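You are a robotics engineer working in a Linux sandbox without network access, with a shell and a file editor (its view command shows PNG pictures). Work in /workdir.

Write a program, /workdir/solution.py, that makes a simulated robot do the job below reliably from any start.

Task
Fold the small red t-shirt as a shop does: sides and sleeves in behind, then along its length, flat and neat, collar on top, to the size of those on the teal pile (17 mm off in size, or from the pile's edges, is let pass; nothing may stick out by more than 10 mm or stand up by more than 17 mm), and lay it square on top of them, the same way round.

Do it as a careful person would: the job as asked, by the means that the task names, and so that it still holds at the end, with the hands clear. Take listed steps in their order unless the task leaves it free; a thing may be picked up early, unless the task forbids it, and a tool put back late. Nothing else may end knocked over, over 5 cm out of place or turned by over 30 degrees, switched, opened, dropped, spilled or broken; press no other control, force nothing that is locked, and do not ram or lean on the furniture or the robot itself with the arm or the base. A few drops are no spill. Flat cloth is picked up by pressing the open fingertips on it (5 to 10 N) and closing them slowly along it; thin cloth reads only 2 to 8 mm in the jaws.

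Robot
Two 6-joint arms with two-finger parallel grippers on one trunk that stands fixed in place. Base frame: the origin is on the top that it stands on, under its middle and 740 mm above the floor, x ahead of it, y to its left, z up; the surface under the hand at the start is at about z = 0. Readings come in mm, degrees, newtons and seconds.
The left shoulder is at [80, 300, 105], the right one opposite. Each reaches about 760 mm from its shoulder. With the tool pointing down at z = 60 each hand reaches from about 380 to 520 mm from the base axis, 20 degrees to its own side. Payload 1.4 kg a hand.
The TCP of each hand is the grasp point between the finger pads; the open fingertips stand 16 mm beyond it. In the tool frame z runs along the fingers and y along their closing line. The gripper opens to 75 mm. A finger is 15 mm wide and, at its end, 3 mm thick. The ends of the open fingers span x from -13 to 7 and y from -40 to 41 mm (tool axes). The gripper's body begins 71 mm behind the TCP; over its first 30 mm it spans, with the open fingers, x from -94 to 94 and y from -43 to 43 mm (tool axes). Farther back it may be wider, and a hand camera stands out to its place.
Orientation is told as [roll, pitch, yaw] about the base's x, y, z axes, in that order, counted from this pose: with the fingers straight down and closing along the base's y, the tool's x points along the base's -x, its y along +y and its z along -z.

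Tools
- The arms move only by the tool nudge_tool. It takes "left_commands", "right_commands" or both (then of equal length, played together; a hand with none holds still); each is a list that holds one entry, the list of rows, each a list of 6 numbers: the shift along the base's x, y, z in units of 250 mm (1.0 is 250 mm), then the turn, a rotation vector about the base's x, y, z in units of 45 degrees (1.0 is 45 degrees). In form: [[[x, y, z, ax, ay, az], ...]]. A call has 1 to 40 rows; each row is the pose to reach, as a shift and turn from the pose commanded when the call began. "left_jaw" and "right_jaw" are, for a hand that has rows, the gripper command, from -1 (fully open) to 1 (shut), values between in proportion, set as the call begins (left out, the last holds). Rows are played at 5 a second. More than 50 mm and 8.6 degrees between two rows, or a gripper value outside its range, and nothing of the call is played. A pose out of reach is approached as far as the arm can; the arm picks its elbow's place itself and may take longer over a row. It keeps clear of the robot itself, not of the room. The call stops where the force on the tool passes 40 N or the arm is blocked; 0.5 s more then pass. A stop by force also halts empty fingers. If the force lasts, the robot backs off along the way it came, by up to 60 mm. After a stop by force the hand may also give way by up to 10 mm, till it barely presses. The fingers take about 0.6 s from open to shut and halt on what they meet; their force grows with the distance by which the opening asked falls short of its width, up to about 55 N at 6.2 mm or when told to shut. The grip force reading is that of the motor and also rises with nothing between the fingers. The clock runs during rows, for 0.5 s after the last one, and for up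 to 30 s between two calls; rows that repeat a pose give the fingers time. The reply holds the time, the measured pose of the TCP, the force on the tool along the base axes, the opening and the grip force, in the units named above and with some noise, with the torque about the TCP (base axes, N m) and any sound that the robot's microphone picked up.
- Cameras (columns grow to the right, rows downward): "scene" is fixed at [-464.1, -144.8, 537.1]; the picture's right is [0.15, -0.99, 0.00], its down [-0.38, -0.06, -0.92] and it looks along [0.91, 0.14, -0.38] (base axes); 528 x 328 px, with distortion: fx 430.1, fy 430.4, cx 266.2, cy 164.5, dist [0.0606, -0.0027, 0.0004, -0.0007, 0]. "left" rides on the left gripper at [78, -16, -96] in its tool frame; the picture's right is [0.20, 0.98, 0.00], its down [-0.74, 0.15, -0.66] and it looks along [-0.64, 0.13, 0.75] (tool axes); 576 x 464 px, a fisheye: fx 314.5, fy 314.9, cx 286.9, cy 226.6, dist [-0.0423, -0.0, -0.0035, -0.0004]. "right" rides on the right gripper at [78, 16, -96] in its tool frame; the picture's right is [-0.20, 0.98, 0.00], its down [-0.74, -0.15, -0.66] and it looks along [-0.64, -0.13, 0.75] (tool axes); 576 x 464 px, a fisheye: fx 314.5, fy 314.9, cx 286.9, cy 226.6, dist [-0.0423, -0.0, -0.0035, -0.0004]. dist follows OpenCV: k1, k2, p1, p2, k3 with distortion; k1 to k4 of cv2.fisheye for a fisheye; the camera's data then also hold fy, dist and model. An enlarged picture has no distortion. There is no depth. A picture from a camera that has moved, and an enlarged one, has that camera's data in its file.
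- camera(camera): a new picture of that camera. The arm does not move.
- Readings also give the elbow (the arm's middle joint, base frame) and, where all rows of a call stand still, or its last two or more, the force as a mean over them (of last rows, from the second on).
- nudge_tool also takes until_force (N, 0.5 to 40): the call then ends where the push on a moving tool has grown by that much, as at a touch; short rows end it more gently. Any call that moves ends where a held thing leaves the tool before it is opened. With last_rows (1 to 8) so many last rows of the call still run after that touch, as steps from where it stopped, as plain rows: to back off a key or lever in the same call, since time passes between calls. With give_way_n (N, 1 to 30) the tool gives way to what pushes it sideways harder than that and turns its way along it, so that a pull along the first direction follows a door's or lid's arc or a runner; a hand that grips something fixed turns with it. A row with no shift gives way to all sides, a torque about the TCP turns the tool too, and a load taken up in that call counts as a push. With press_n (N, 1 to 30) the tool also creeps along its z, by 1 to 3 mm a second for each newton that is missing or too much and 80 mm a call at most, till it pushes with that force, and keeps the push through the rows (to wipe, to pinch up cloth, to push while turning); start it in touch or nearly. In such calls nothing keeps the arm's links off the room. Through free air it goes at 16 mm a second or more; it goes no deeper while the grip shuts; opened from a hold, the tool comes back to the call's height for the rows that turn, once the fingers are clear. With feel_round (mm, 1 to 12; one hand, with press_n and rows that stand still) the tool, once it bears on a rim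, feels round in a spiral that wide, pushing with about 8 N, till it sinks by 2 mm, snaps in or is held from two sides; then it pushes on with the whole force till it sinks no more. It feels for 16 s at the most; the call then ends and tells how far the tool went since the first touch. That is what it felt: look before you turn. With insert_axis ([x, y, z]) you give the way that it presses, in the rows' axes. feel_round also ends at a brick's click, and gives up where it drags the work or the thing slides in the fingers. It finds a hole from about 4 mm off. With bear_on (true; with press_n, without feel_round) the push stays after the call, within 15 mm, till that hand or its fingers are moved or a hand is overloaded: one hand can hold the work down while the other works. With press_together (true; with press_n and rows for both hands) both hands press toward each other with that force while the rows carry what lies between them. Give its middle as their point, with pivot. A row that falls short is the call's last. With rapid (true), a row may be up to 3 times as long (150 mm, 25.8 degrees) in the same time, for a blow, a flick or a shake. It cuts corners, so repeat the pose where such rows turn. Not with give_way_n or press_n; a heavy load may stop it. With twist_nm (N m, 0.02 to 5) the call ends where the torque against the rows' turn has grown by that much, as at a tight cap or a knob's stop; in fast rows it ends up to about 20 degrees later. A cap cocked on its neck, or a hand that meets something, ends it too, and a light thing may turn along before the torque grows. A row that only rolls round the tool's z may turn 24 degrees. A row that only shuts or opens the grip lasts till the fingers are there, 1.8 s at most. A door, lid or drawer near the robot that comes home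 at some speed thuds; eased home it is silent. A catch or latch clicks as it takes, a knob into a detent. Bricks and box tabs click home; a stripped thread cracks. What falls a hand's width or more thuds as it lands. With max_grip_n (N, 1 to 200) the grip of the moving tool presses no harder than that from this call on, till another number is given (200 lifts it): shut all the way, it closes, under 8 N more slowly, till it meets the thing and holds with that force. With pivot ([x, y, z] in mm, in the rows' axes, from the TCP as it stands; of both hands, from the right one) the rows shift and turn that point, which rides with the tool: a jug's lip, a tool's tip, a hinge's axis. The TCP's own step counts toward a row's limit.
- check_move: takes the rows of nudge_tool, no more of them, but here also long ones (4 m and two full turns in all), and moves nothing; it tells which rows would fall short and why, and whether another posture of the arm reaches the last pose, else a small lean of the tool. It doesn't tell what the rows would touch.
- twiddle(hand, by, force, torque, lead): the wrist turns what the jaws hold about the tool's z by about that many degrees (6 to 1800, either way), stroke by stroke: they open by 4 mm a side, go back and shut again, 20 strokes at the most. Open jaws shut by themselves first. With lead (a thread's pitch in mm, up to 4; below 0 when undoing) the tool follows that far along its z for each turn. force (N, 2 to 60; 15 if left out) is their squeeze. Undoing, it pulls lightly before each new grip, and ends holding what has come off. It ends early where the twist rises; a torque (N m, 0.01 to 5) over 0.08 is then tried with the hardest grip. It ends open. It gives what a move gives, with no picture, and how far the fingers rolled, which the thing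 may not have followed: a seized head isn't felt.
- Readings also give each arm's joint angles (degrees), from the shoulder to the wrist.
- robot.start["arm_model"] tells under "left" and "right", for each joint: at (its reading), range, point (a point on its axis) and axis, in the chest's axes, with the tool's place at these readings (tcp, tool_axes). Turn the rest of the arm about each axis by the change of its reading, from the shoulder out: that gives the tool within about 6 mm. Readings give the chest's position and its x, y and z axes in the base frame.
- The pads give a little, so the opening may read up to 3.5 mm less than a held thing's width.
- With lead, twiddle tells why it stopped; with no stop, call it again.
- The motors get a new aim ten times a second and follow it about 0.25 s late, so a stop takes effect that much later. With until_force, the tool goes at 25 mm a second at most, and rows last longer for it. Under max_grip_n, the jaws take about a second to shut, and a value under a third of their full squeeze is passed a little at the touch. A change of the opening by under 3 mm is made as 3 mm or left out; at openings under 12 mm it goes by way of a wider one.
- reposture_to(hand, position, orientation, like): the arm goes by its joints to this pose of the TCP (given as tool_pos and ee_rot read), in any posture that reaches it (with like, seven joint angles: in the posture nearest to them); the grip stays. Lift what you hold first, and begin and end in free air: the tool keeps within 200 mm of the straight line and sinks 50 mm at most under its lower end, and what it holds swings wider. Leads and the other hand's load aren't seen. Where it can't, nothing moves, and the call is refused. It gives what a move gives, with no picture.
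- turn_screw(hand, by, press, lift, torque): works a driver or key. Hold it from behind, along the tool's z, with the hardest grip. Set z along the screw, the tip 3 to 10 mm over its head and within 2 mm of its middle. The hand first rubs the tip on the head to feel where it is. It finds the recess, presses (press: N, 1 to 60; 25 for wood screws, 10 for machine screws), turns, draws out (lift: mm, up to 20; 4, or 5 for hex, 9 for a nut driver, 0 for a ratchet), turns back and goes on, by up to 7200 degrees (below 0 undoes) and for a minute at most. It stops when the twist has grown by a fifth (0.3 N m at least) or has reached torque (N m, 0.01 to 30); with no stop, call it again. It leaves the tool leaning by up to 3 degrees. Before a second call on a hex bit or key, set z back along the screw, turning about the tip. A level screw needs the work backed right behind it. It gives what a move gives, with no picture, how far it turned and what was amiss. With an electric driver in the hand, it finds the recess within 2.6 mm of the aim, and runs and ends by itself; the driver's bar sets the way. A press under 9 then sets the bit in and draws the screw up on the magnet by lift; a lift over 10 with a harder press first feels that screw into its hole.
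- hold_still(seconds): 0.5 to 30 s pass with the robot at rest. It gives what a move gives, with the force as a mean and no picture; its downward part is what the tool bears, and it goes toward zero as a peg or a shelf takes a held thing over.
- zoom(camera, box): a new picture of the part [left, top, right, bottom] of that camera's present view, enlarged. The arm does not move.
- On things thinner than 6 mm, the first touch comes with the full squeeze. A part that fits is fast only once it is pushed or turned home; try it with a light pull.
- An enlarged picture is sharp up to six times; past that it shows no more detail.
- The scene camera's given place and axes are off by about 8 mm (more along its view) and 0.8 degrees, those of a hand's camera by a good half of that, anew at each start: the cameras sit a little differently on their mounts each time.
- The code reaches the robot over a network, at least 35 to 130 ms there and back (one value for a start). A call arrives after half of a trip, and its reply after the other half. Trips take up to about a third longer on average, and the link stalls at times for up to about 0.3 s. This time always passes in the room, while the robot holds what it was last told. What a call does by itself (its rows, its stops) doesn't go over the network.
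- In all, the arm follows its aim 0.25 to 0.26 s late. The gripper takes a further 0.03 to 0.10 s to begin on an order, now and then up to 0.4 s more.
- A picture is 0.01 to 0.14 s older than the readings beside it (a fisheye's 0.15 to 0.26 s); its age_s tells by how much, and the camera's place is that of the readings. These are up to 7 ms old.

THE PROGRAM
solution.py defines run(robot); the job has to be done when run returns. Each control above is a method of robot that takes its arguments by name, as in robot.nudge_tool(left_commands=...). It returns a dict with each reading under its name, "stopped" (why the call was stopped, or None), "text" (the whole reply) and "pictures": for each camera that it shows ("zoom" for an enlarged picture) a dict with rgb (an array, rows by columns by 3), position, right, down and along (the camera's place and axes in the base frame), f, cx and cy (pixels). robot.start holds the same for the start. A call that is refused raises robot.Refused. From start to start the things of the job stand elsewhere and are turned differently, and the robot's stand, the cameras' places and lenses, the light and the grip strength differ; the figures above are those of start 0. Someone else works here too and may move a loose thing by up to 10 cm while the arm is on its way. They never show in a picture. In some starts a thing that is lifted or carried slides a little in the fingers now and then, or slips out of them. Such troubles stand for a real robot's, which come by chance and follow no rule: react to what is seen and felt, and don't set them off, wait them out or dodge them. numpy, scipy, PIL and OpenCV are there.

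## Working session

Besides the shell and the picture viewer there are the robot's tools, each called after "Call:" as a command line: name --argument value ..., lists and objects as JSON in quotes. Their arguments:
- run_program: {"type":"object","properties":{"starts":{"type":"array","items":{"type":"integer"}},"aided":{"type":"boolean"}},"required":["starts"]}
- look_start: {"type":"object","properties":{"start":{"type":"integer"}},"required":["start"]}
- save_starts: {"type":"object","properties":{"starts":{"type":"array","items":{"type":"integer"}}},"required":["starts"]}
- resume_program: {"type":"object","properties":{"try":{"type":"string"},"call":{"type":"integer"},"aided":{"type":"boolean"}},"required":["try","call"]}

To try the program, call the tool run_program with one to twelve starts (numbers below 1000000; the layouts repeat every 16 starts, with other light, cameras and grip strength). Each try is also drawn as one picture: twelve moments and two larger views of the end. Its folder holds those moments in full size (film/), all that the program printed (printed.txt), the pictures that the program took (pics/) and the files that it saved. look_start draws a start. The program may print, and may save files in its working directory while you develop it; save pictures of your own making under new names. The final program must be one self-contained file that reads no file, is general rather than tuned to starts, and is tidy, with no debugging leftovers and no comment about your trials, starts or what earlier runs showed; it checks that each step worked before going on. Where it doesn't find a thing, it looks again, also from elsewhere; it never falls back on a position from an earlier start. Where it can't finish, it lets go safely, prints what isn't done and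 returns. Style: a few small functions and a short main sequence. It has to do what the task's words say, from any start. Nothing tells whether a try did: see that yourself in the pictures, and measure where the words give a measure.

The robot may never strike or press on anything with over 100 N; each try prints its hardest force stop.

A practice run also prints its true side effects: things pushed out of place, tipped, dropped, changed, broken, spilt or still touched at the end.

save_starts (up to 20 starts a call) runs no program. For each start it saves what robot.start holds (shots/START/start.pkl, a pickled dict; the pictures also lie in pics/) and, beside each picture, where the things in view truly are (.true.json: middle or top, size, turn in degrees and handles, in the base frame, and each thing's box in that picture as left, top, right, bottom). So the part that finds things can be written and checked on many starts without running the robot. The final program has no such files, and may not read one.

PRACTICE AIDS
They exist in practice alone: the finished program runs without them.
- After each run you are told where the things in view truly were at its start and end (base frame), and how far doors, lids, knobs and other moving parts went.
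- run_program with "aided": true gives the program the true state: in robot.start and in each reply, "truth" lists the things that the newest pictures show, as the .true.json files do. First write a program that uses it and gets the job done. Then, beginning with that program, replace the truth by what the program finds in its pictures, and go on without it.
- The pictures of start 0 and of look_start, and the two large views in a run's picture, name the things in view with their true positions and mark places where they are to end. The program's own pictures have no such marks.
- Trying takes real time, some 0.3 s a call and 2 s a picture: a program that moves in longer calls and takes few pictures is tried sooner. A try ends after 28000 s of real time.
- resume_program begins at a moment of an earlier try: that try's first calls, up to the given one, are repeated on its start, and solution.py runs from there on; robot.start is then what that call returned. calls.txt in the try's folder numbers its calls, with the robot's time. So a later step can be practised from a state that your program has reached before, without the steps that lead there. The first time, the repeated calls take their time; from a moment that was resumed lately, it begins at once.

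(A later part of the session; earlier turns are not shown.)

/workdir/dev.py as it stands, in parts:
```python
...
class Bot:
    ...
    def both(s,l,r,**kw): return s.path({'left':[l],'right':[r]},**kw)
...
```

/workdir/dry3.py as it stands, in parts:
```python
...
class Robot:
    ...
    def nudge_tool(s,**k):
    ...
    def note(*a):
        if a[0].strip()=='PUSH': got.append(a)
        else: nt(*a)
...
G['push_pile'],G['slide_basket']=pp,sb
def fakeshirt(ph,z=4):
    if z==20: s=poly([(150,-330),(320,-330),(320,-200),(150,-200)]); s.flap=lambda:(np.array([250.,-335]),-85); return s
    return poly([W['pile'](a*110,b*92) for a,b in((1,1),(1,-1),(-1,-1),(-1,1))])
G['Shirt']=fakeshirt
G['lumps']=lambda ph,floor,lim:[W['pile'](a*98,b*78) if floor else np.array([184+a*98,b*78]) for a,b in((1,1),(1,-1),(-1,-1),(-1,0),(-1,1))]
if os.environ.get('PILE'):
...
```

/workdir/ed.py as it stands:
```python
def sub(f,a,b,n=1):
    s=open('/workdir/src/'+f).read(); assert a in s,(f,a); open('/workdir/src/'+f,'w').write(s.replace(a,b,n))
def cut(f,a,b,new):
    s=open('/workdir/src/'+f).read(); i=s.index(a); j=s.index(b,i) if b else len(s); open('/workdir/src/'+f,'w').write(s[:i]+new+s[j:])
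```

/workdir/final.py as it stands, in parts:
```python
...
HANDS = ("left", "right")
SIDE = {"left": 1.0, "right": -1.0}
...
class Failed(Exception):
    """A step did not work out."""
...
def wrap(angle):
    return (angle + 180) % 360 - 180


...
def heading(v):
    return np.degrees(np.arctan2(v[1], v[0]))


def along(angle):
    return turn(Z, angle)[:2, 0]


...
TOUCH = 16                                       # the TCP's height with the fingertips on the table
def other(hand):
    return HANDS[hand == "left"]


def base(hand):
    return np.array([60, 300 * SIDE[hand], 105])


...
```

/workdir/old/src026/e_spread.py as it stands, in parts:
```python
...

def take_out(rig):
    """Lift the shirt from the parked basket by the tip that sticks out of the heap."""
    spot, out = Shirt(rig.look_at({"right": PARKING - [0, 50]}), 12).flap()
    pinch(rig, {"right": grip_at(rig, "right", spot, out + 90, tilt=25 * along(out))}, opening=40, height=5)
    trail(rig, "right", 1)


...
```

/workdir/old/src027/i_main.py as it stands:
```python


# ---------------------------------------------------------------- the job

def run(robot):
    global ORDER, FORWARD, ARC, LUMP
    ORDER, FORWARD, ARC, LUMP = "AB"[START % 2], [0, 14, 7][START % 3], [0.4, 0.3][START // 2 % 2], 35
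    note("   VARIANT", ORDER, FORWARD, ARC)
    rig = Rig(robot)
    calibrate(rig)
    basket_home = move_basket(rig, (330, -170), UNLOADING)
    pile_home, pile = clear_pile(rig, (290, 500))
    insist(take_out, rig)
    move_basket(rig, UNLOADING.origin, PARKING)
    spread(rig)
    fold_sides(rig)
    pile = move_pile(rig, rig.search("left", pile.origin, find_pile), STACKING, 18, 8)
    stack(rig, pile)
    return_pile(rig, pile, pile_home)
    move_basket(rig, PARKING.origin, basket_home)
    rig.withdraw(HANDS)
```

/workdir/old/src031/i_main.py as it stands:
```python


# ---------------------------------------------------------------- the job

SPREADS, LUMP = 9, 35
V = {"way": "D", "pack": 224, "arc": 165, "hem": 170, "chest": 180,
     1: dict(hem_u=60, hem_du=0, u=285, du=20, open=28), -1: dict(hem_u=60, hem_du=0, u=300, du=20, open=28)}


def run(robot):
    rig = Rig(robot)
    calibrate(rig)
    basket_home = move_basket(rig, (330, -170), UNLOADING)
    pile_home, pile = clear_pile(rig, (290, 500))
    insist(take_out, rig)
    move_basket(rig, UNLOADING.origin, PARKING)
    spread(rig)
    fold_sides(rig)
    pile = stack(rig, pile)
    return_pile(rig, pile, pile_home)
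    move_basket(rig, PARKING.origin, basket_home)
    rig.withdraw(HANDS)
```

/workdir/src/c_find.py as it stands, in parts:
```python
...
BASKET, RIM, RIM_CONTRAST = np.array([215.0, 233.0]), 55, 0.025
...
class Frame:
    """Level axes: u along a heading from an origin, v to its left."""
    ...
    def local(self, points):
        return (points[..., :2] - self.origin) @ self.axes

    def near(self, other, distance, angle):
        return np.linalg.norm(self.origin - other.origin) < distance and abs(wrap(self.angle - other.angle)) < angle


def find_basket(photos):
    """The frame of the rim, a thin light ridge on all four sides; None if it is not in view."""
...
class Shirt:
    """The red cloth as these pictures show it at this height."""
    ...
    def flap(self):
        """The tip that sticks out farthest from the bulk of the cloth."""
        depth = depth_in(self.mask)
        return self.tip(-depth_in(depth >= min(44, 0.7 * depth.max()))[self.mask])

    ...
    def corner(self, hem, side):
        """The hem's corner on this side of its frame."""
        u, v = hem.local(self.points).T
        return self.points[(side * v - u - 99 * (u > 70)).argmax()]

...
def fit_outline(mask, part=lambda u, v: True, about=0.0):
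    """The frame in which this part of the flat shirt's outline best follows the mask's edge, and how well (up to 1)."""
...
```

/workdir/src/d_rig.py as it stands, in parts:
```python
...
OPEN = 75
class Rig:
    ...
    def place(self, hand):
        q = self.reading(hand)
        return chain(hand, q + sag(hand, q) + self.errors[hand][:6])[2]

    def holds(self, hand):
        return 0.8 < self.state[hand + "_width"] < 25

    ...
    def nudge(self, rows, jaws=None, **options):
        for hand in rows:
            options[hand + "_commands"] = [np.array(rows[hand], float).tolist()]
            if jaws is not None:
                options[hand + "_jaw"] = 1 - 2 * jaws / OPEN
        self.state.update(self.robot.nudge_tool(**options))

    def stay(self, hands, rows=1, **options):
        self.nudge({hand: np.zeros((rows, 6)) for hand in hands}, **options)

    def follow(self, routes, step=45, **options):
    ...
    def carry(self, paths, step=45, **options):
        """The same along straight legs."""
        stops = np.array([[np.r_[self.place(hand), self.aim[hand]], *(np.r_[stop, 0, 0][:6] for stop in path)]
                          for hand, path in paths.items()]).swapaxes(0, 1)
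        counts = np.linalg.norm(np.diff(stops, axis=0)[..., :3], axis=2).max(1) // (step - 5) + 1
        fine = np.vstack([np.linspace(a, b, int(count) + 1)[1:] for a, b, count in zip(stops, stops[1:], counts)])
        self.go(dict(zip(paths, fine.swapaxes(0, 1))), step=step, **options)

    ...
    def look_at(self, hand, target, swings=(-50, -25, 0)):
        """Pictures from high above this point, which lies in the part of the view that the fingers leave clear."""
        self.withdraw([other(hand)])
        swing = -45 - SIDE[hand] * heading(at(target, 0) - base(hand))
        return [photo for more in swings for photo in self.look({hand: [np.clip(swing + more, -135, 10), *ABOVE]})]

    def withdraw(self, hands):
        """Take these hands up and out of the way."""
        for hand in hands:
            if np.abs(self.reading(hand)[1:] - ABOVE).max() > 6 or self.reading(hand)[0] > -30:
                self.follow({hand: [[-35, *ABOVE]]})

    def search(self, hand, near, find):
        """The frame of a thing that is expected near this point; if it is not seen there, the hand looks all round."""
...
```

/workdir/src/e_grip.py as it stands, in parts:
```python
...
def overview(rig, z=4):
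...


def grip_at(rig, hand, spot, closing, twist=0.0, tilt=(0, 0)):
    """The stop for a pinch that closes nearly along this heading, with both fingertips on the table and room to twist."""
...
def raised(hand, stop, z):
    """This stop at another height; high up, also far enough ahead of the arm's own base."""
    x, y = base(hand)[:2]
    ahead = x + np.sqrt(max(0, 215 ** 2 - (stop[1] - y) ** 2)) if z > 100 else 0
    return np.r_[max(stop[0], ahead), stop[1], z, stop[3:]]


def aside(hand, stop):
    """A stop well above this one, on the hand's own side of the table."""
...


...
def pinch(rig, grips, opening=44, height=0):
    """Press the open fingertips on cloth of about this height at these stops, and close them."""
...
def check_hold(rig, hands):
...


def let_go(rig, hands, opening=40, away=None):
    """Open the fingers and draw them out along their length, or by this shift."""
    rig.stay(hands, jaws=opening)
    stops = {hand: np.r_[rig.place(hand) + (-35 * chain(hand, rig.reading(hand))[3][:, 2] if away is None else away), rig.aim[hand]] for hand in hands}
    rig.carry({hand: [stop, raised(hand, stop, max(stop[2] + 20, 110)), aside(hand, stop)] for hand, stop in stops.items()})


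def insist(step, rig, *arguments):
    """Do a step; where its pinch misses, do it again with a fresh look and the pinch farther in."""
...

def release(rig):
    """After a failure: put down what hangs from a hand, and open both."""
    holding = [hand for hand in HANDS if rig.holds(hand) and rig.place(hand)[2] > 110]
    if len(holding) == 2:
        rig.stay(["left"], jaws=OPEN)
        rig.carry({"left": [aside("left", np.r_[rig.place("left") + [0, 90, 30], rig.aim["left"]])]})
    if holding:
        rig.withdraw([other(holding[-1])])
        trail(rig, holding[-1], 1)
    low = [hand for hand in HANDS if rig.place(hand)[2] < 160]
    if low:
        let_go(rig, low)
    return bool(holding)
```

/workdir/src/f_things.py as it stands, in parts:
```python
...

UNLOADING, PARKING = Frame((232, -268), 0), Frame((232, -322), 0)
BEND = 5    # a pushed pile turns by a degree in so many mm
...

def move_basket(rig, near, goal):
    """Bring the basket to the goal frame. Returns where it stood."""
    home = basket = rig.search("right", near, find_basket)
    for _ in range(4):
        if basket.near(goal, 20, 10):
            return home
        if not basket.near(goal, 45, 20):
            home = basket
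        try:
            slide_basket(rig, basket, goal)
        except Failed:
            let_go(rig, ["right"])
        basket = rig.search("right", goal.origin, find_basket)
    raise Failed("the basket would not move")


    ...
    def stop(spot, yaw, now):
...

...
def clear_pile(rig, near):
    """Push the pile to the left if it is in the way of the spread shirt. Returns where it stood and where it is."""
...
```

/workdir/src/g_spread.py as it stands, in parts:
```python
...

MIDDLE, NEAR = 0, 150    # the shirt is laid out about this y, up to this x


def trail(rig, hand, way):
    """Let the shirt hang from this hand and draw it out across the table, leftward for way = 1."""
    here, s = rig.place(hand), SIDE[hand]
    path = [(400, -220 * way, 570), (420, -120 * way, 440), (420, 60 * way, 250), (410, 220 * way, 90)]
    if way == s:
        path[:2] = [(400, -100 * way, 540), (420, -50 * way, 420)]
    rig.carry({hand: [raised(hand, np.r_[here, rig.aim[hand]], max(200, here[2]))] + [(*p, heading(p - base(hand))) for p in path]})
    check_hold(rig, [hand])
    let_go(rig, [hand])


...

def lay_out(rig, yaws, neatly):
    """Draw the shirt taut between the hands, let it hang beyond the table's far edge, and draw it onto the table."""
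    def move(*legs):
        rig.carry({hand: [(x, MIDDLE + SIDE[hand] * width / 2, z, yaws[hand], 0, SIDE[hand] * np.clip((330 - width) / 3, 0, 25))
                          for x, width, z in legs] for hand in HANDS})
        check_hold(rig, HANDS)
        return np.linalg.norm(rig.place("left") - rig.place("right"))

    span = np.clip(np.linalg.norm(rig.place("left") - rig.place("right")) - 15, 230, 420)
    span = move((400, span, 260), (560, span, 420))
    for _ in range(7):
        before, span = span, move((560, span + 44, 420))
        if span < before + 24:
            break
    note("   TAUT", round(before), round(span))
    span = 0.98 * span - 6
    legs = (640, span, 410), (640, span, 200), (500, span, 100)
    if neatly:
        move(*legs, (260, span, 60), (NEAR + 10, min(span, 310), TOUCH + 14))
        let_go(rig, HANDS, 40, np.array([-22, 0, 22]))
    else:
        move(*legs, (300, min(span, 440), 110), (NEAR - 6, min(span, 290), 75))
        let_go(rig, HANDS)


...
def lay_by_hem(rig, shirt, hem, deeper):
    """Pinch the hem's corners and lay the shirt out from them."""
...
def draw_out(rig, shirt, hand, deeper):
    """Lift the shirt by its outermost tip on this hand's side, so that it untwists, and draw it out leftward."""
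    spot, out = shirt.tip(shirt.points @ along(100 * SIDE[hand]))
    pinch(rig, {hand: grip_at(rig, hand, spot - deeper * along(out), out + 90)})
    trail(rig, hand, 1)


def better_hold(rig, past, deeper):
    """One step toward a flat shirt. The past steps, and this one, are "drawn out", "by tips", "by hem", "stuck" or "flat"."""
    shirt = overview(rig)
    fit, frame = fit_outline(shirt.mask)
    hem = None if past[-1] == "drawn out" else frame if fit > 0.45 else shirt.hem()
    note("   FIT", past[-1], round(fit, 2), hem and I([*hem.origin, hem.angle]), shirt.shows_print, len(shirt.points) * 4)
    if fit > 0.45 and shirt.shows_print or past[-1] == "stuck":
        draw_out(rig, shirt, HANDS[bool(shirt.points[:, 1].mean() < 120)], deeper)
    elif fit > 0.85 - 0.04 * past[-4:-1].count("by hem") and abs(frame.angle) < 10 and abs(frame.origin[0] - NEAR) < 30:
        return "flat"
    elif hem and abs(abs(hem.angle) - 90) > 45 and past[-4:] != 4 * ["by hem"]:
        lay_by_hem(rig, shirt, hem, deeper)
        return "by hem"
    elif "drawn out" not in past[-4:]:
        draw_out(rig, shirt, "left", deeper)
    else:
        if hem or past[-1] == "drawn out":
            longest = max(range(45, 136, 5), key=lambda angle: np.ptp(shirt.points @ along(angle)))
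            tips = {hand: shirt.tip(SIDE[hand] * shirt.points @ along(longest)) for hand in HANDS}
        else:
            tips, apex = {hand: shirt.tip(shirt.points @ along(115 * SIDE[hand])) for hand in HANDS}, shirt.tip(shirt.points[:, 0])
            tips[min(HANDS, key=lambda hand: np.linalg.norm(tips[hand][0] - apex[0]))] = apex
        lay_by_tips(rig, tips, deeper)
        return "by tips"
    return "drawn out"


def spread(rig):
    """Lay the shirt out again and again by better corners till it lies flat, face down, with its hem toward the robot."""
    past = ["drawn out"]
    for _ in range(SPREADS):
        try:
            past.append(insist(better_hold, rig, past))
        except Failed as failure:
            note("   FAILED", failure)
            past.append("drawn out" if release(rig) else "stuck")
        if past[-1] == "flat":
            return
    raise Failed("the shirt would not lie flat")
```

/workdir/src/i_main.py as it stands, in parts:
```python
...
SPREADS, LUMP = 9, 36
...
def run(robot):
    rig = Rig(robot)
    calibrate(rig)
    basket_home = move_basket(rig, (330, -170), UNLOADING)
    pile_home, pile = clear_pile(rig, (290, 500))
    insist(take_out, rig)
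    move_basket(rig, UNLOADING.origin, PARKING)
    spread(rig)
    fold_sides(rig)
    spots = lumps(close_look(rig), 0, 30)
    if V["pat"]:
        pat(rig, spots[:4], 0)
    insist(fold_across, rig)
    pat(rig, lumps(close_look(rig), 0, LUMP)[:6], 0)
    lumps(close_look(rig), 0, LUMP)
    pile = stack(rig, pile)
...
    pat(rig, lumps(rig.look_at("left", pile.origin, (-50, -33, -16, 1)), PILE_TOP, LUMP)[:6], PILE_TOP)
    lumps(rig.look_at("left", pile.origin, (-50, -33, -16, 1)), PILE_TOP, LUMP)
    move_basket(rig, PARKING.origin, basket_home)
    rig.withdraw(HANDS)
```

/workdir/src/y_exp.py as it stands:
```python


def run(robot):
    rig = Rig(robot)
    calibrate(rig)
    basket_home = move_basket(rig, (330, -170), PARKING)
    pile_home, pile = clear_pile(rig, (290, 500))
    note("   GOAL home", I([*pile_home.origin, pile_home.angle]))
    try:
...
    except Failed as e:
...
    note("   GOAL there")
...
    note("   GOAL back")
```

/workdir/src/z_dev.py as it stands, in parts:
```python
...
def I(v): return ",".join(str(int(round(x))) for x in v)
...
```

View /workdir/v/a.png

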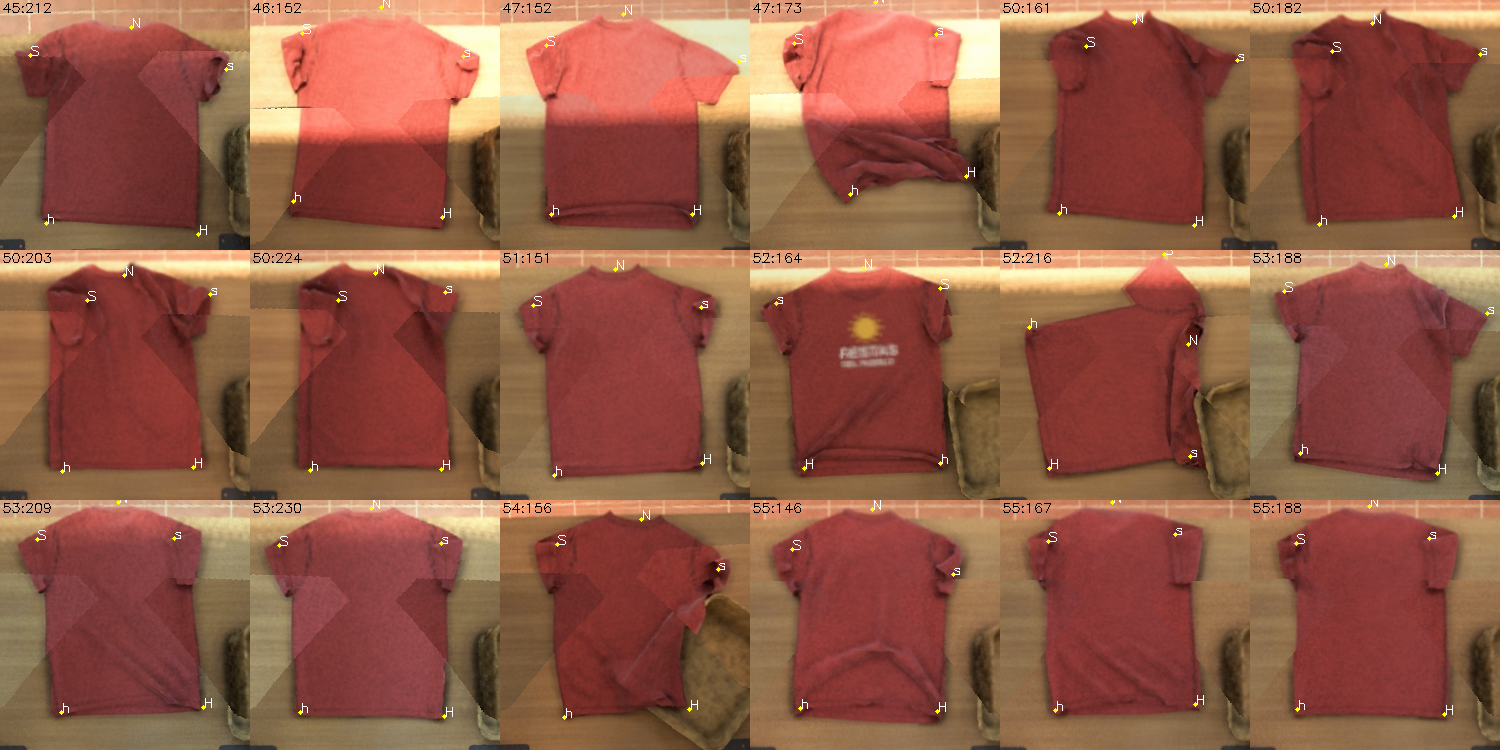

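```bash
cd /workdir; grep -h 'STRIP\|PACK' runs/032_start5{1,3,5}/log.txt | cut -c1-130; cat > /tmp/e1.py <<'E'
from ed import *
sub('d_rig.py','''        self.state.update(self.robot.nudge_tool(**options))
''','''        try:
            self.state.update(self.robot.nudge_tool(**options))
        except self.robot.Refused as refusal:
            raise Failed(refusal) from None
''')
sub('e_grip.py','''    """This stop at another height; high up, also far enough ahead of the arm's own base."""
    x, y = base(hand)[:2]
    ahead = x + np.sqrt(max(0, 215 ** 2 - (stop[1] - y) ** 2)) if z > 100 else 0
''','''    """This stop at another height, and far enough ahead of the arm's own base for that."""
    x, y = base(hand)[:2]
    ahead = x + np.sqrt(max(0, (215 if z > 100 else 175) ** 2 - (stop[1] - y) ** 2))
''')
sub('e_grip.py','rig.carry({hand: [stop, raised(hand, stop, max(stop[2] + 20, 110))','rig.carry({hand: [raised(hand, stop, stop[2]), raised(hand, stop, max(stop[2] + 20, 110))')
cut('e_grip.py','def release',None,'''def release(rig):
    """After a failure: put down what hangs from a hand and open both. Tells whether cloth hung there."""
    holding = [hand for hand in HANDS if rig.holds(hand) and rig.place(hand)[2] > 110]
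    with suppress(Failed):
        if len(holding) == 2:
            rig.stay(["left"], jaws=OPEN)
            rig.carry({"left": [aside("left", np.r_[rig.place("left") + [0, 90, 30], rig.aim["left"]])]})
        if holding:
            rig.withdraw([other(holding[-1])])
            trail(rig, holding[-1])
    for hand in HANDS:
        with suppress(Failed):
            if rig.place(hand)[2] < 160:
                let_go(rig, [hand])
    return bool(holding)
''')
sub('f_things.py','Frame((232, -322), 0)','Frame((232, -326), 0)')
sub('f_things.py','''def move_basket(rig, near, goal):
    """Bring the basket to the goal frame. Returns where it stood."""
    home = basket = rig.search("right", near, find_basket)
    for _ in range(4):
        if basket.near(goal, 20, 10):
            return home
''','''def move_basket(rig, near, goal):
    """Bring the basket to the goal frame. Returns where it stood."""
    home = basket = rig.search("right", near, find_basket)
    for tries in range(5):
        if basket.near(goal, 13 + 5 * tries, 6 + 3 * tries):
            return home
''')
cut('g_spread.py','def trail','def lay_out','''def trail(rig, hand):
    """Let the shirt hang from this hand and draw it out leftward across the table."""
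    here = rig.place(hand)
    path = [(400, -220, 570), (420, -120, 440)] if hand == "right" else [(400, -100, 540), (420, -50, 420)]
    path += [(420, 60, 250), (410, 220, 90)]
    rig.carry({hand: [raised(hand, np.r_[here, rig.aim[hand]], max(200, here[2]))] + [(*p, heading(p - base(hand))) for p in path]})
    check_hold(rig, [hand])
    let_go(rig, [hand])


def within(basket, points, margin=0):
    return np.all(np.abs(basket.local(points)) < BASKET / 2 + margin, axis=-1)


def take_out(rig):
    """Lift the shirt out of the basket by the tip that sticks out of the heap, the fingers' steep side to the wall."""
    for deeper in 0, 4, 9, 16, 24, 34:
        photos = rig.look_at("right", UNLOADING.origin)
        basket, shirt = find_basket(photos) or UNLOADING, Shirt(photos, 20)
        if within(basket, shirt.points).sum() < 1200:
            return
        spot, out = shirt.flap()
        room = BASKET / 2 - 44 - deeper
        spot = basket(*np.clip(basket.local(spot), -room, room))
        try:
            pinch(rig, {"right": np.r_[spot, TOUCH, wrap(out + 180), 22 * along(out)]}, 40, 5)
            return trail(rig, "right")
        except Failed as failure:
            note("   FAILED", failure)
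            release(rig)
    raise Failed("the shirt is still in the basket")


''')
sub('g_spread.py','''        rig.carry({hand: [(x, MIDDLE + SIDE[hand] * width / 2, z, yaws[hand], 0, SIDE[hand] * np.clip((330 - width) / 3, 0, 25))
                          for x, width, z in legs] for hand in HANDS})''','''        rig.carry({hand: [(x, SIDE[hand] * width / 2 + (x < 450) * max(width / 2 - 160, 0), z, yaws[hand], 0, SIDE[hand] * np.clip((330 - width) / 3, 0, 25))
                          for x, width, z in legs] for hand in HANDS})''')
sub('g_spread.py','span = move((400, span, 260), (560, span, 420))','span = move((450, span, 290), (560, span, 420))')
sub('g_spread.py','    if neatly:\n','    if neatly and span < 340:\n')
sub('g_spread.py','move(*legs, (300, min(span, 440), 110), (NEAR - 6, min(span, 290), 75))','move(*legs, (400, min(span, 420), 105), (290, min(span, 380), 110), (NEAR, min(span, 280), 75))')
sub('g_spread.py','''    pinch(rig, {hand: grip_at(rig, hand, spot - deeper * along(out), out + 90)})
    trail(rig, hand, 1)''','''    pinch(rig, {hand: grip_at(rig, hand, spot - deeper * along(out), out + 90)})
    trail(rig, hand)''')
cut('g_spread.py','def better_hold','        if hem or past[-1]','''def better_hold(rig, past, deeper):
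    """One step toward a flat shirt. The past steps, and this one, are "drawn out", "by tips", "by hem", "stuck" or "flat"."""
    shirt = overview(rig)
    fit, frame = fit_outline(shirt.mask)
    hem = None if past[-1] == "drawn out" else frame if fit > 0.45 else shirt.hem()
    note("   FIT", past[-1], round(fit, 2), hem and I([*hem.origin, hem.angle]), shirt.shows_print, len(shirt.points) * 4)
    if within(PARKING, shirt.points).mean() > 0.4:
        take_out(rig)
        return "drawn out"
    free = shirt.points[~within(PARKING, shirt.points, 30)]
    usable = hem and abs(abs(hem.angle) - 90) > 45 and not any(within(PARKING, shirt.corner(hem, side), 6) for side in (1, -1))
    whole, shirt.points = shirt.points, free
    if past[-1] == "stuck":
        draw_out(rig, shirt, HANDS[past.count("stuck") % 2 == 0], deeper)
    elif fit > 0.45 and shirt.shows_print:
        draw_out(rig, shirt, "right", deeper)
    elif fit > 0.74 - 0.03 * past[-3:-1].count("by hem") and abs(frame.angle) < 8 and frame.near(Frame((NEAR - 8, 0), 0), 35, 8):
        return "flat"
    elif usable and past[-3:] != 3 * ["by hem"]:
        shirt.points = whole
        lay_by_hem(rig, shirt, hem, deeper)
        return "by hem"
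    elif "drawn out" not in past[-4:] or past[-3:] == 3 * ["by hem"]:
        draw_out(rig, shirt, "left", deeper)
    else:
''')
sub('g_spread.py','''    for _ in range(SPREADS):
        try:
''','''    for _ in range(SPREADS):
        move_basket(rig, PARKING.origin, PARKING)
        try:
''')
sub('g_spread.py','''MIDDLE, NEAR = 0, 150    # the shirt is laid out about this y, up to this x''','''MIDDLE, NEAR = 0, 150    # the shirt is laid out up to this x''')
sub('i_main.py','''    insist(take_out, rig)
    move_basket(rig, UNLOADING.origin, PARKING)
''','''    take_out(rig)
''')
sub('y_exp.py','''    basket_home = move_basket(rig, (330, -170), PARKING)
''','''    basket_home = move_basket(rig, (330, -170), UNLOADING)
''')
sub('y_exp.py','''    note("   GOAL back")
''','''    note("   GOAL back")
    clear_pile(rig, pile.origin)
    take_out(rig)
    move_basket(rig, PARKING.origin, PARKING)
    overview(rig)
''')
s=open('/workdir/dry3.py').read().replace("def fakeshirt(ph,z=4):","def fakeshirt(ph,z=4):").replace("G['lumps']=","G['lumps']="); open('/workdir/dry3.py','w').write(s)
E
PYTHONPATH=. python3 /tmp/e1.py; ./build.sh;  python3 dry3.py 8 5 | grep -v '!!low\|pole\|tilts' | uniq | cut -c1-150; mv src/y_exp.py /tmp/; ./build.sh;  python3 dry3.py 8 5 | grep -v '!!low\|pole\|tilts' | uniq | cut -c1-150; mv /tmp/y_exp.py src/; ./build.sh
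```

```text
   STRIP 430,199 333,3 4 edges 83,-87 89,-92 96,-95 99,-97 93,-92 86,-87
   PACK 282,-1 420,194 height 10,18,28,40,60
   STRIP 431,198 280,-2 0 edges 80,-80 87,-87 94,-96 96,-94 93,-97 85,-91
   PACK 158,2 236,208 height 24,34,42,48,50
   PACK 158,2 236,208 height 21,30,34,39,42
   STRIP 438,197 355,12 2 edges 88,-84 93,-94 94,-96 95,-100 85,-91 90,-78
   PACK 284,14 428,200 height 10,16,26,30,60
   STRIP 435,192 283,12 4 edges 83,-73 88,-85 90,-95 90,-93 95,-94 87,-82
   PACK 157,8 238,208 height 16,30,36,42,44
   PACK 157,7 238,210 height 18,28,34,36,38
   STRIP 434,192 357,3 0 edges 86,-84 90,-92 96,-94 93,-93 91,-93 79,-86
   PACK 287,6 426,196 height 4,10,21,30,51
   STRIP 437,190 286,6 2 edges 82,-78 86,-88 93,-95 95,-93 89,-92 80,-84
   PACK 164,-2 224,204 height 20,28,40,46,60
   PACK 163,-2 226,200 height 16,24,30,33,70
```

```bash
cd /workdir && ls && wc -l src/*.py && cat src/y_exp.py && cat src/i_main.py
```

```text
ba.py
ba2.py
ba3.py
base0.py
build.sh
cal.py
cal2.py
chk.py
chk2.py
chk3.py
chk4.py
chk5.py
chk6.py
cl.py
dev.py
dry1.py
dry2.py
dry3.py
ed.py
fake.py
fakeshirt.py
feat.py
final.py
fp.py
gapfit.py
hmap.py
k2.py
kin.py
lg.sh
m1.py
mont.py
old
ov.py
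ovs.py
pics
pk.py
pl.py
rec.py
runs
sh.py
shots
sm.py
solution.py
src
st.py
start0
story.py
sub.py
t1.py
t10.py
t11.py
t12.py
t13.py
t2.py
t3.py
t4.py
t5.py
t6.py
t7.py
t8.py
t9.py
v
vis.py
  116 src/a_arm.py
  170 src/b_see.py
  171 src/c_find.py
  152 src/d_rig.py
  104 src/e_grip.py
  123 src/f_things.py
  149 src/g_spread.py
  156 src/h_fold.py
   31 src/i_main.py
   19 src/y_exp.py
   49 src/z_dev.py
 1240 total


def run(robot):
    rig = Rig(robot)
    calibrate(rig)
    basket_home = move_basket(rig, (330, -170), UNLOADING)
    pile_home, pile = clear_pile(rig, (290, 500))
    note("   GOAL home", I([*pile_home.origin, pile_home.angle]))
    try:
        pile = move_pile(rig, find_pile, pile.origin, Frame((446, 0), 0), 17, 6)
    except Failed as e:
        note("   FAILED !!", e); pile = Frame((453, 0), 0)
    note("   GOAL there")
    pile = return_pile(rig, find_pile, pile.origin, pile_home)
    note("   GOAL back")
    clear_pile(rig, pile.origin)
    take_out(rig)
    move_basket(rig, PARKING.origin, PARKING)
    overview(rig)


# ---------------------------------------------------------------- the job

SPREADS, LUMP = 9, 36
import os
_k = int(os.getcwd().split("start")[-1]) if "start" in os.getcwd() else 0
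V = {"gap": (5, 7)[_k % 2], "lever": (200, 250)[_k // 4 % 2], "arc": (115, 150, 185)[_k % 3], "hem": 184, "chest": 186, "second": (14, 28)[_k // 2 % 2], "lift": (45, 80)[_k % 2], "wad": (32, 42)[_k // 4 % 2], "pat": _k // 3 % 2,
     1: dict(hem_u=60, hem_du=0, u=285, du=8, open=28), -1: dict(hem_u=60, hem_du=0, u=300, du=8, open=28)}


def run(robot):
    rig = Rig(robot)
    calibrate(rig)
    basket_home = move_basket(rig, (330, -170), UNLOADING)
    pile_home, pile = clear_pile(rig, (290, 500))
    take_out(rig)
    spread(rig)
    fold_sides(rig)
    spots = lumps(close_look(rig), 0, 30)
    if V["pat"]:
        pat(rig, spots[:4], 0)
    insist(fold_across, rig)
    pat(rig, lumps(close_look(rig), 0, LUMP)[:6], 0)
    lumps(close_look(rig), 0, LUMP)
    pile = stack(rig, pile)
    pile = return_pile(rig, find_stack, pile.origin, pile_home)
    pat(rig, lumps(rig.look_at("left", pile.origin, (-50, -33, -16, 1)), PILE_TOP, LUMP)[:6], PILE_TOP)
    lumps(rig.look_at("left", pile.origin, (-50, -33, -16, 1)), PILE_TOP, LUMP)
    move_basket(rig, PARKING.origin, basket_home)
    rig.withdraw(HANDS)
```

```bash
cd /workdir && cat src/e_grip.py src/f_things.py
```

```text
# ---------------------------------------------------------------- pinching cloth

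def overview(rig, z=4):
    shirt = Shirt(rig.look({hand: [3, *ABOVE] for hand in HANDS}), z)
    if len(shirt.points) < 2000:
        raise Failed("the shirt is not on the table")
    return shirt


def grip_at(rig, hand, spot, closing, twist=0.0, tilt=(0, 0)):
    """The stop for a pinch that closes nearly along this heading, with both fingertips on the table and room to twist."""
    out = heading(at(spot, 0) - base(hand))

    def cost(stop, R):
        askew = abs((stop[3] - closing) % 180 - 90)
        uneven = abs(R[2, 1] + np.radians(along(stop[3] + 90) @ tilt))
        return askew + 500 * max(uneven - 0.04, 0) + 0.3 * max(abs(stop[3] - out + twist) - 90, 0) + 60 * (1 + R[2, 2])

    return rig.best(hand, [np.r_[spot, TOUCH, out + roll, tilt] for roll in range(-114, 115, 3)], cost)


def grip_pair(rig, grip):
    """Both hands' stops grip(hand, lean), with the least lean that keeps the arms apart."""
    for lean in 8, 16, 23, 30:
        grips = {hand: grip(hand, lean) for hand in HANDS}
        if grips["left"][1] - grips["right"][1] > 100 and clearance({hand: rig.upright(hand, grips[hand]) for hand in HANDS}) > 55:
            return grips
    raise Failed("the arms would meet")


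def raised(hand, stop, z):
    """This stop at another height, and far enough ahead of the arm's own base for that."""
    x, y = base(hand)[:2]
    ahead = x + np.sqrt(max(0, (215 if z > 100 else 175) ** 2 - (stop[1] - y) ** 2))
    return np.r_[max(stop[0], ahead), stop[1], z, stop[3:]]


def aside(hand, stop):
    """A stop well above this one, on the hand's own side of the table."""
    return raised(hand, np.r_[stop[0], SIDE[hand] * max(SIDE[hand] * stop[1], 155), stop[2:]], max(stop[2], 170))


def press(rig, hands, force):
    """Press the fingertips down till they sink no farther."""
    for _ in range(5):
        before = {hand: rig.place(hand)[2] for hand in hands}
        rig.stay(hands, rows=4, press_n=force)
        if all(before[hand] - rig.place(hand)[2] < 2 for hand in hands):
            break


def pinch(rig, grips, opening=44, height=0):
    """Press the open fingertips on cloth of about this height at these stops, and close them."""
    rig.withdraw(set(HANDS) - set(grips))
    rig.go({hand: [aside(hand, stop), raised(hand, stop, 110 + height), raised(hand, stop, 65 + height)] for hand, stop in grips.items()}, jaws=opening)
    rig.carry({hand: [stop + np.r_[(10 + height) * np.tan(np.radians(stop[4:])), 10 + height, 0, 0, 0]] for hand, stop in grips.items()}, step=30)
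    press(rig, grips, 6)
    rig.stay(grips, jaws=0, press_n=6)
    if not all(map(rig.holds, grips)):
        let_go(rig, grips)
        raise Missed("the fingers closed on nothing")


def check_hold(rig, hands):
    for hand in hands:
        if not rig.holds(hand):
            raise Failed(f"the cloth slipped from the {hand} hand")


def let_go(rig, hands, opening=40, away=None):
    """Open the fingers and draw them out along their length, or by this shift."""
    rig.stay(hands, jaws=opening)
    stops = {hand: np.r_[rig.place(hand) + (-35 * chain(hand, rig.reading(hand))[3][:, 2] if away is None else away), rig.aim[hand]] for hand in hands}
    rig.carry({hand: [raised(hand, stop, stop[2]), raised(hand, stop, max(stop[2] + 20, 110)), aside(hand, stop)] for hand, stop in stops.items()})


def insist(step, rig, *arguments):
    """Do a step; where its pinch misses, do it again with a fresh look and the pinch farther in."""
    for deeper in 0, 4, 9:
        try:
            return step(rig, *arguments, deeper)
        except Missed:
            note("   MISSED")
            continue
    raise Failed("the fingers keep missing the cloth")


def release(rig):
    """After a failure: put down what hangs from a hand and open both. Tells whether cloth hung there."""
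    holding = [hand for hand in HANDS if rig.holds(hand) and rig.place(hand)[2] > 110]
    with suppress(Failed):
        if len(holding) == 2:
            rig.stay(["left"], jaws=OPEN)
            rig.carry({"left": [aside("left", np.r_[rig.place("left") + [0, 90, 30], rig.aim["left"]])]})
        if holding:
            rig.withdraw([other(holding[-1])])
            trail(rig, holding[-1])
    for hand in HANDS:
        with suppress(Failed):
            if rig.place(hand)[2] < 160:
                let_go(rig, [hand])
    return bool(holding)


# ---------------------------------------------------------------- moving basket and pile

UNLOADING, PARKING = Frame((232, -268), 0), Frame((232, -326), 0)
BEND = 5    # a pushed pile turns by a degree in so many mm


def slide_basket(rig, basket, goal):
    """Take the basket by its right wall and slide it to the goal frame."""
    grip, end = (frame(0, 4 - BASKET[1] / 2) for frame in (basket, goal))
    rig.go({"right": [(*grip, z, basket.angle) for z in (190, 140)]}, jaws=52)
    rig.carry({"right": [(*grip, RIM - 12, basket.angle)]}, step=30)
    rig.stay(["right"], jaws=0)
    if rig.holds("right"):
        for _ in range(2):
            rig.carry({"right": [(*end, RIM - 12, goal.angle)]}, step=25)
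    rig.stay(["right"], jaws=44)
    rig.carry({"right": [(*rig.place("right")[:2], 190, *rig.aim["right"])]})


def move_basket(rig, near, goal):
    """Bring the basket to the goal frame. Returns where it stood."""
    home = basket = rig.search("right", near, find_basket)
    for tries in range(5):
        if basket.near(goal, 13 + 5 * tries, 6 + 3 * tries):
            return home
        if not basket.near(goal, 45, 20):
            home = basket
        try:
            slide_basket(rig, basket, goal)
        except Failed:
            let_go(rig, ["right"])
        basket = rig.search("right", goal.origin, find_basket)
    raise Failed("the basket would not move")


def push_pile(rig, pile, side, goal):
    """Push the pile toward its heading plus side, along an arc, as near to the goal frame as one push gets it.

    The open fingertips go just above the table, to meet the lowest shirt, with their steep camera side ahead where the wrist allows.
    """
    hand = HANDS[bool(side > 0 and pile.origin[1] < 100)]
    way, start = goal.origin - pile.origin, pile.angle + side
    twist = np.clip(wrap(goal.angle - pile.angle), -np.linalg.norm(way) / BEND, np.linalg.norm(way) / BEND)
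    length = way @ along(start + twist / 2)
    course = [Frame(pile.origin + done * length * along(start + done * twist / 2), start + done * twist)
              for done in np.linspace(0, 1, int(length // 18) + 2)]
    spots = [now(-PILE[side // 90 % 2] / 2 - 9, -V["lever"] * twist / np.linalg.norm(way)) for now in course]
    outs = np.array([heading(at(spot, 0) - base(hand)) for spot in spots])
    rolls, tilts, gap = wrap(np.array([now.angle for now in course]) + 180 - outs), (0, 7, -7, 14, -14), V["gap"]
    if hand == "right":
        rolls = np.clip(rolls % 360 - 360, -115, 0)
    elif np.abs(rolls[:3]).max() > 119:
        rolls, tilts = wrap(rolls + 180), (22, 15, 8, 0)
    count = np.cumprod(np.abs(rolls) < 122).sum()

    def stop(spot, yaw, now):
        z = gap + np.interp(np.linalg.norm(spot - base(hand)[:2]), (240, 320, 400), (TOUCH + 4, TOUCH, TOUCH - 2))
        return rig.best(hand, [np.r_[spot, z, yaw, -tilt * along(now.angle)] for tilt in tilts], lambda _, R: max(abs(R[2, 1]), 0.07))

    stops = list(map(stop, spots[:count], outs + rolls, course))
    behind = [stop(spots[0] - back * along(start), stops[0][3], course[0]) for back in (36, 26, 12)]
    note("   PUSH", side, I([*pile.origin, pile.angle]), "to", I([*course[count - 1].origin, wrap(course[count - 1].angle - side)]), "roll", I([rolls[0], rolls[count - 1]]), "tilts", I([-s[4:] @ along(p.angle) for s, p in zip(stops, course)][::4]))
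    rig.withdraw([other(hand)])
    rig.go({hand: [raised(hand, behind[0], 190), raised(hand, behind[0], 100)]}, jaws=OPEN)
    rig.carry({hand: [raised(hand, behind[0], behind[0][2] + 6)]}, step=25)
    with suppress(Failed):
        for leg in [behind[1:]] + [stops[k:k + 3] for k in range(0, count, 3)]:
            rig.go({hand: leg})
    back = np.r_[rig.place(hand)[:2] - 45 * along(course[count - 1].angle), TOUCH + 14, rig.aim[hand]]
    rig.carry({hand: [back]}, step=25)
    rig.carry({hand: [raised(hand, back, 100), raised(hand, back, 190)]})
    return course[count - 1].origin


def next_push(pile, goal, distance):
    """The side and the aim of the next push. Long ways along y take an S-bend, in a lane that is clear of the left arm's base."""
    x, y = pile.origin
    lane = x + (y - 380) * np.tan(np.radians(pile.angle))
    if y > 400 and goal.origin[1] < 200 and lane + 0.6 * max(y - 520, 0) < 325:
        return 0, Frame(pile(max(385 - max(x, lane), 40), 0), 10)
    if y > goal.origin[1] + 220:
        goal = Frame(goal(0, 110), goal.angle)
    if goal.origin[1] > y + 70 and goal.angle < 6 and goal.origin[0] < 320:
        goal = Frame(goal(345 - goal.origin[0], 0), max(goal.angle, -3))
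    way, (ahead, left) = goal.origin - pile.origin, pile.local(goal.origin)
    if y < 100 and (way[1] > 40 or abs(ahead) > max(distance, 1.5 * abs(left))):
        return 90, Frame((x - 20, 145), 17)
    if abs(ahead) > max(distance, 1.5 * abs(left)):
        return 180 * int(ahead < 0), goal
    side, length = int(90 * np.sign(left)), np.linalg.norm(way)
    if length < 150:
        return side, goal
    middle = np.clip(2 * wrap(heading(way) - side) - (pile.angle + goal.angle) / 2, -20, 32)
    middle = goal.angle + np.clip(middle - goal.angle, -length / 2 / BEND, length / 2 / BEND)
    return side, Frame(pile.origin + length / 2 * along(side + (pile.angle + middle) / 2), middle)


def move_pile(rig, find, near, goal, distance, angle, aim=None):
    """Push the pile, by way of aim if that is given, till it is this near to the goal frame. Returns where it is."""
    pile = rig.search("left", near, find)
    for _ in range(9):
        side, stage = next_push(pile, aim or goal, 0.6 * distance)
        if pile.near(goal, distance, angle) or (stage.origin - pile.origin) @ along(pile.angle + side) < 8:
            break
        pile = rig.search("left", push_pile(rig, pile, side, stage), find)
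    if not pile.near(goal, distance + 13, angle + 4):
        raise Failed("the pile would not move")
    return pile


def return_pile(rig, find, near, home):
    """Push the pile back to where it stood, turned a little the way that suits the wrist."""
    return move_pile(rig, find, near, home, 27, 21, Frame(home.origin, home.angle + np.clip(20 - home.angle, -12, 14)))


def clear_pile(rig, near):
    """Push the pile to the left if it is in the way of the spread shirt. Returns where it stood and where it is."""
    pile = rig.search("left", near, find_pile)
    if pile.origin[1] > 420:
        return pile, pile
    return pile, rig.search("left", push_pile(rig, pile, 90, Frame(pile(0, 465 - pile.origin[1]), 0)), find_pile)
```

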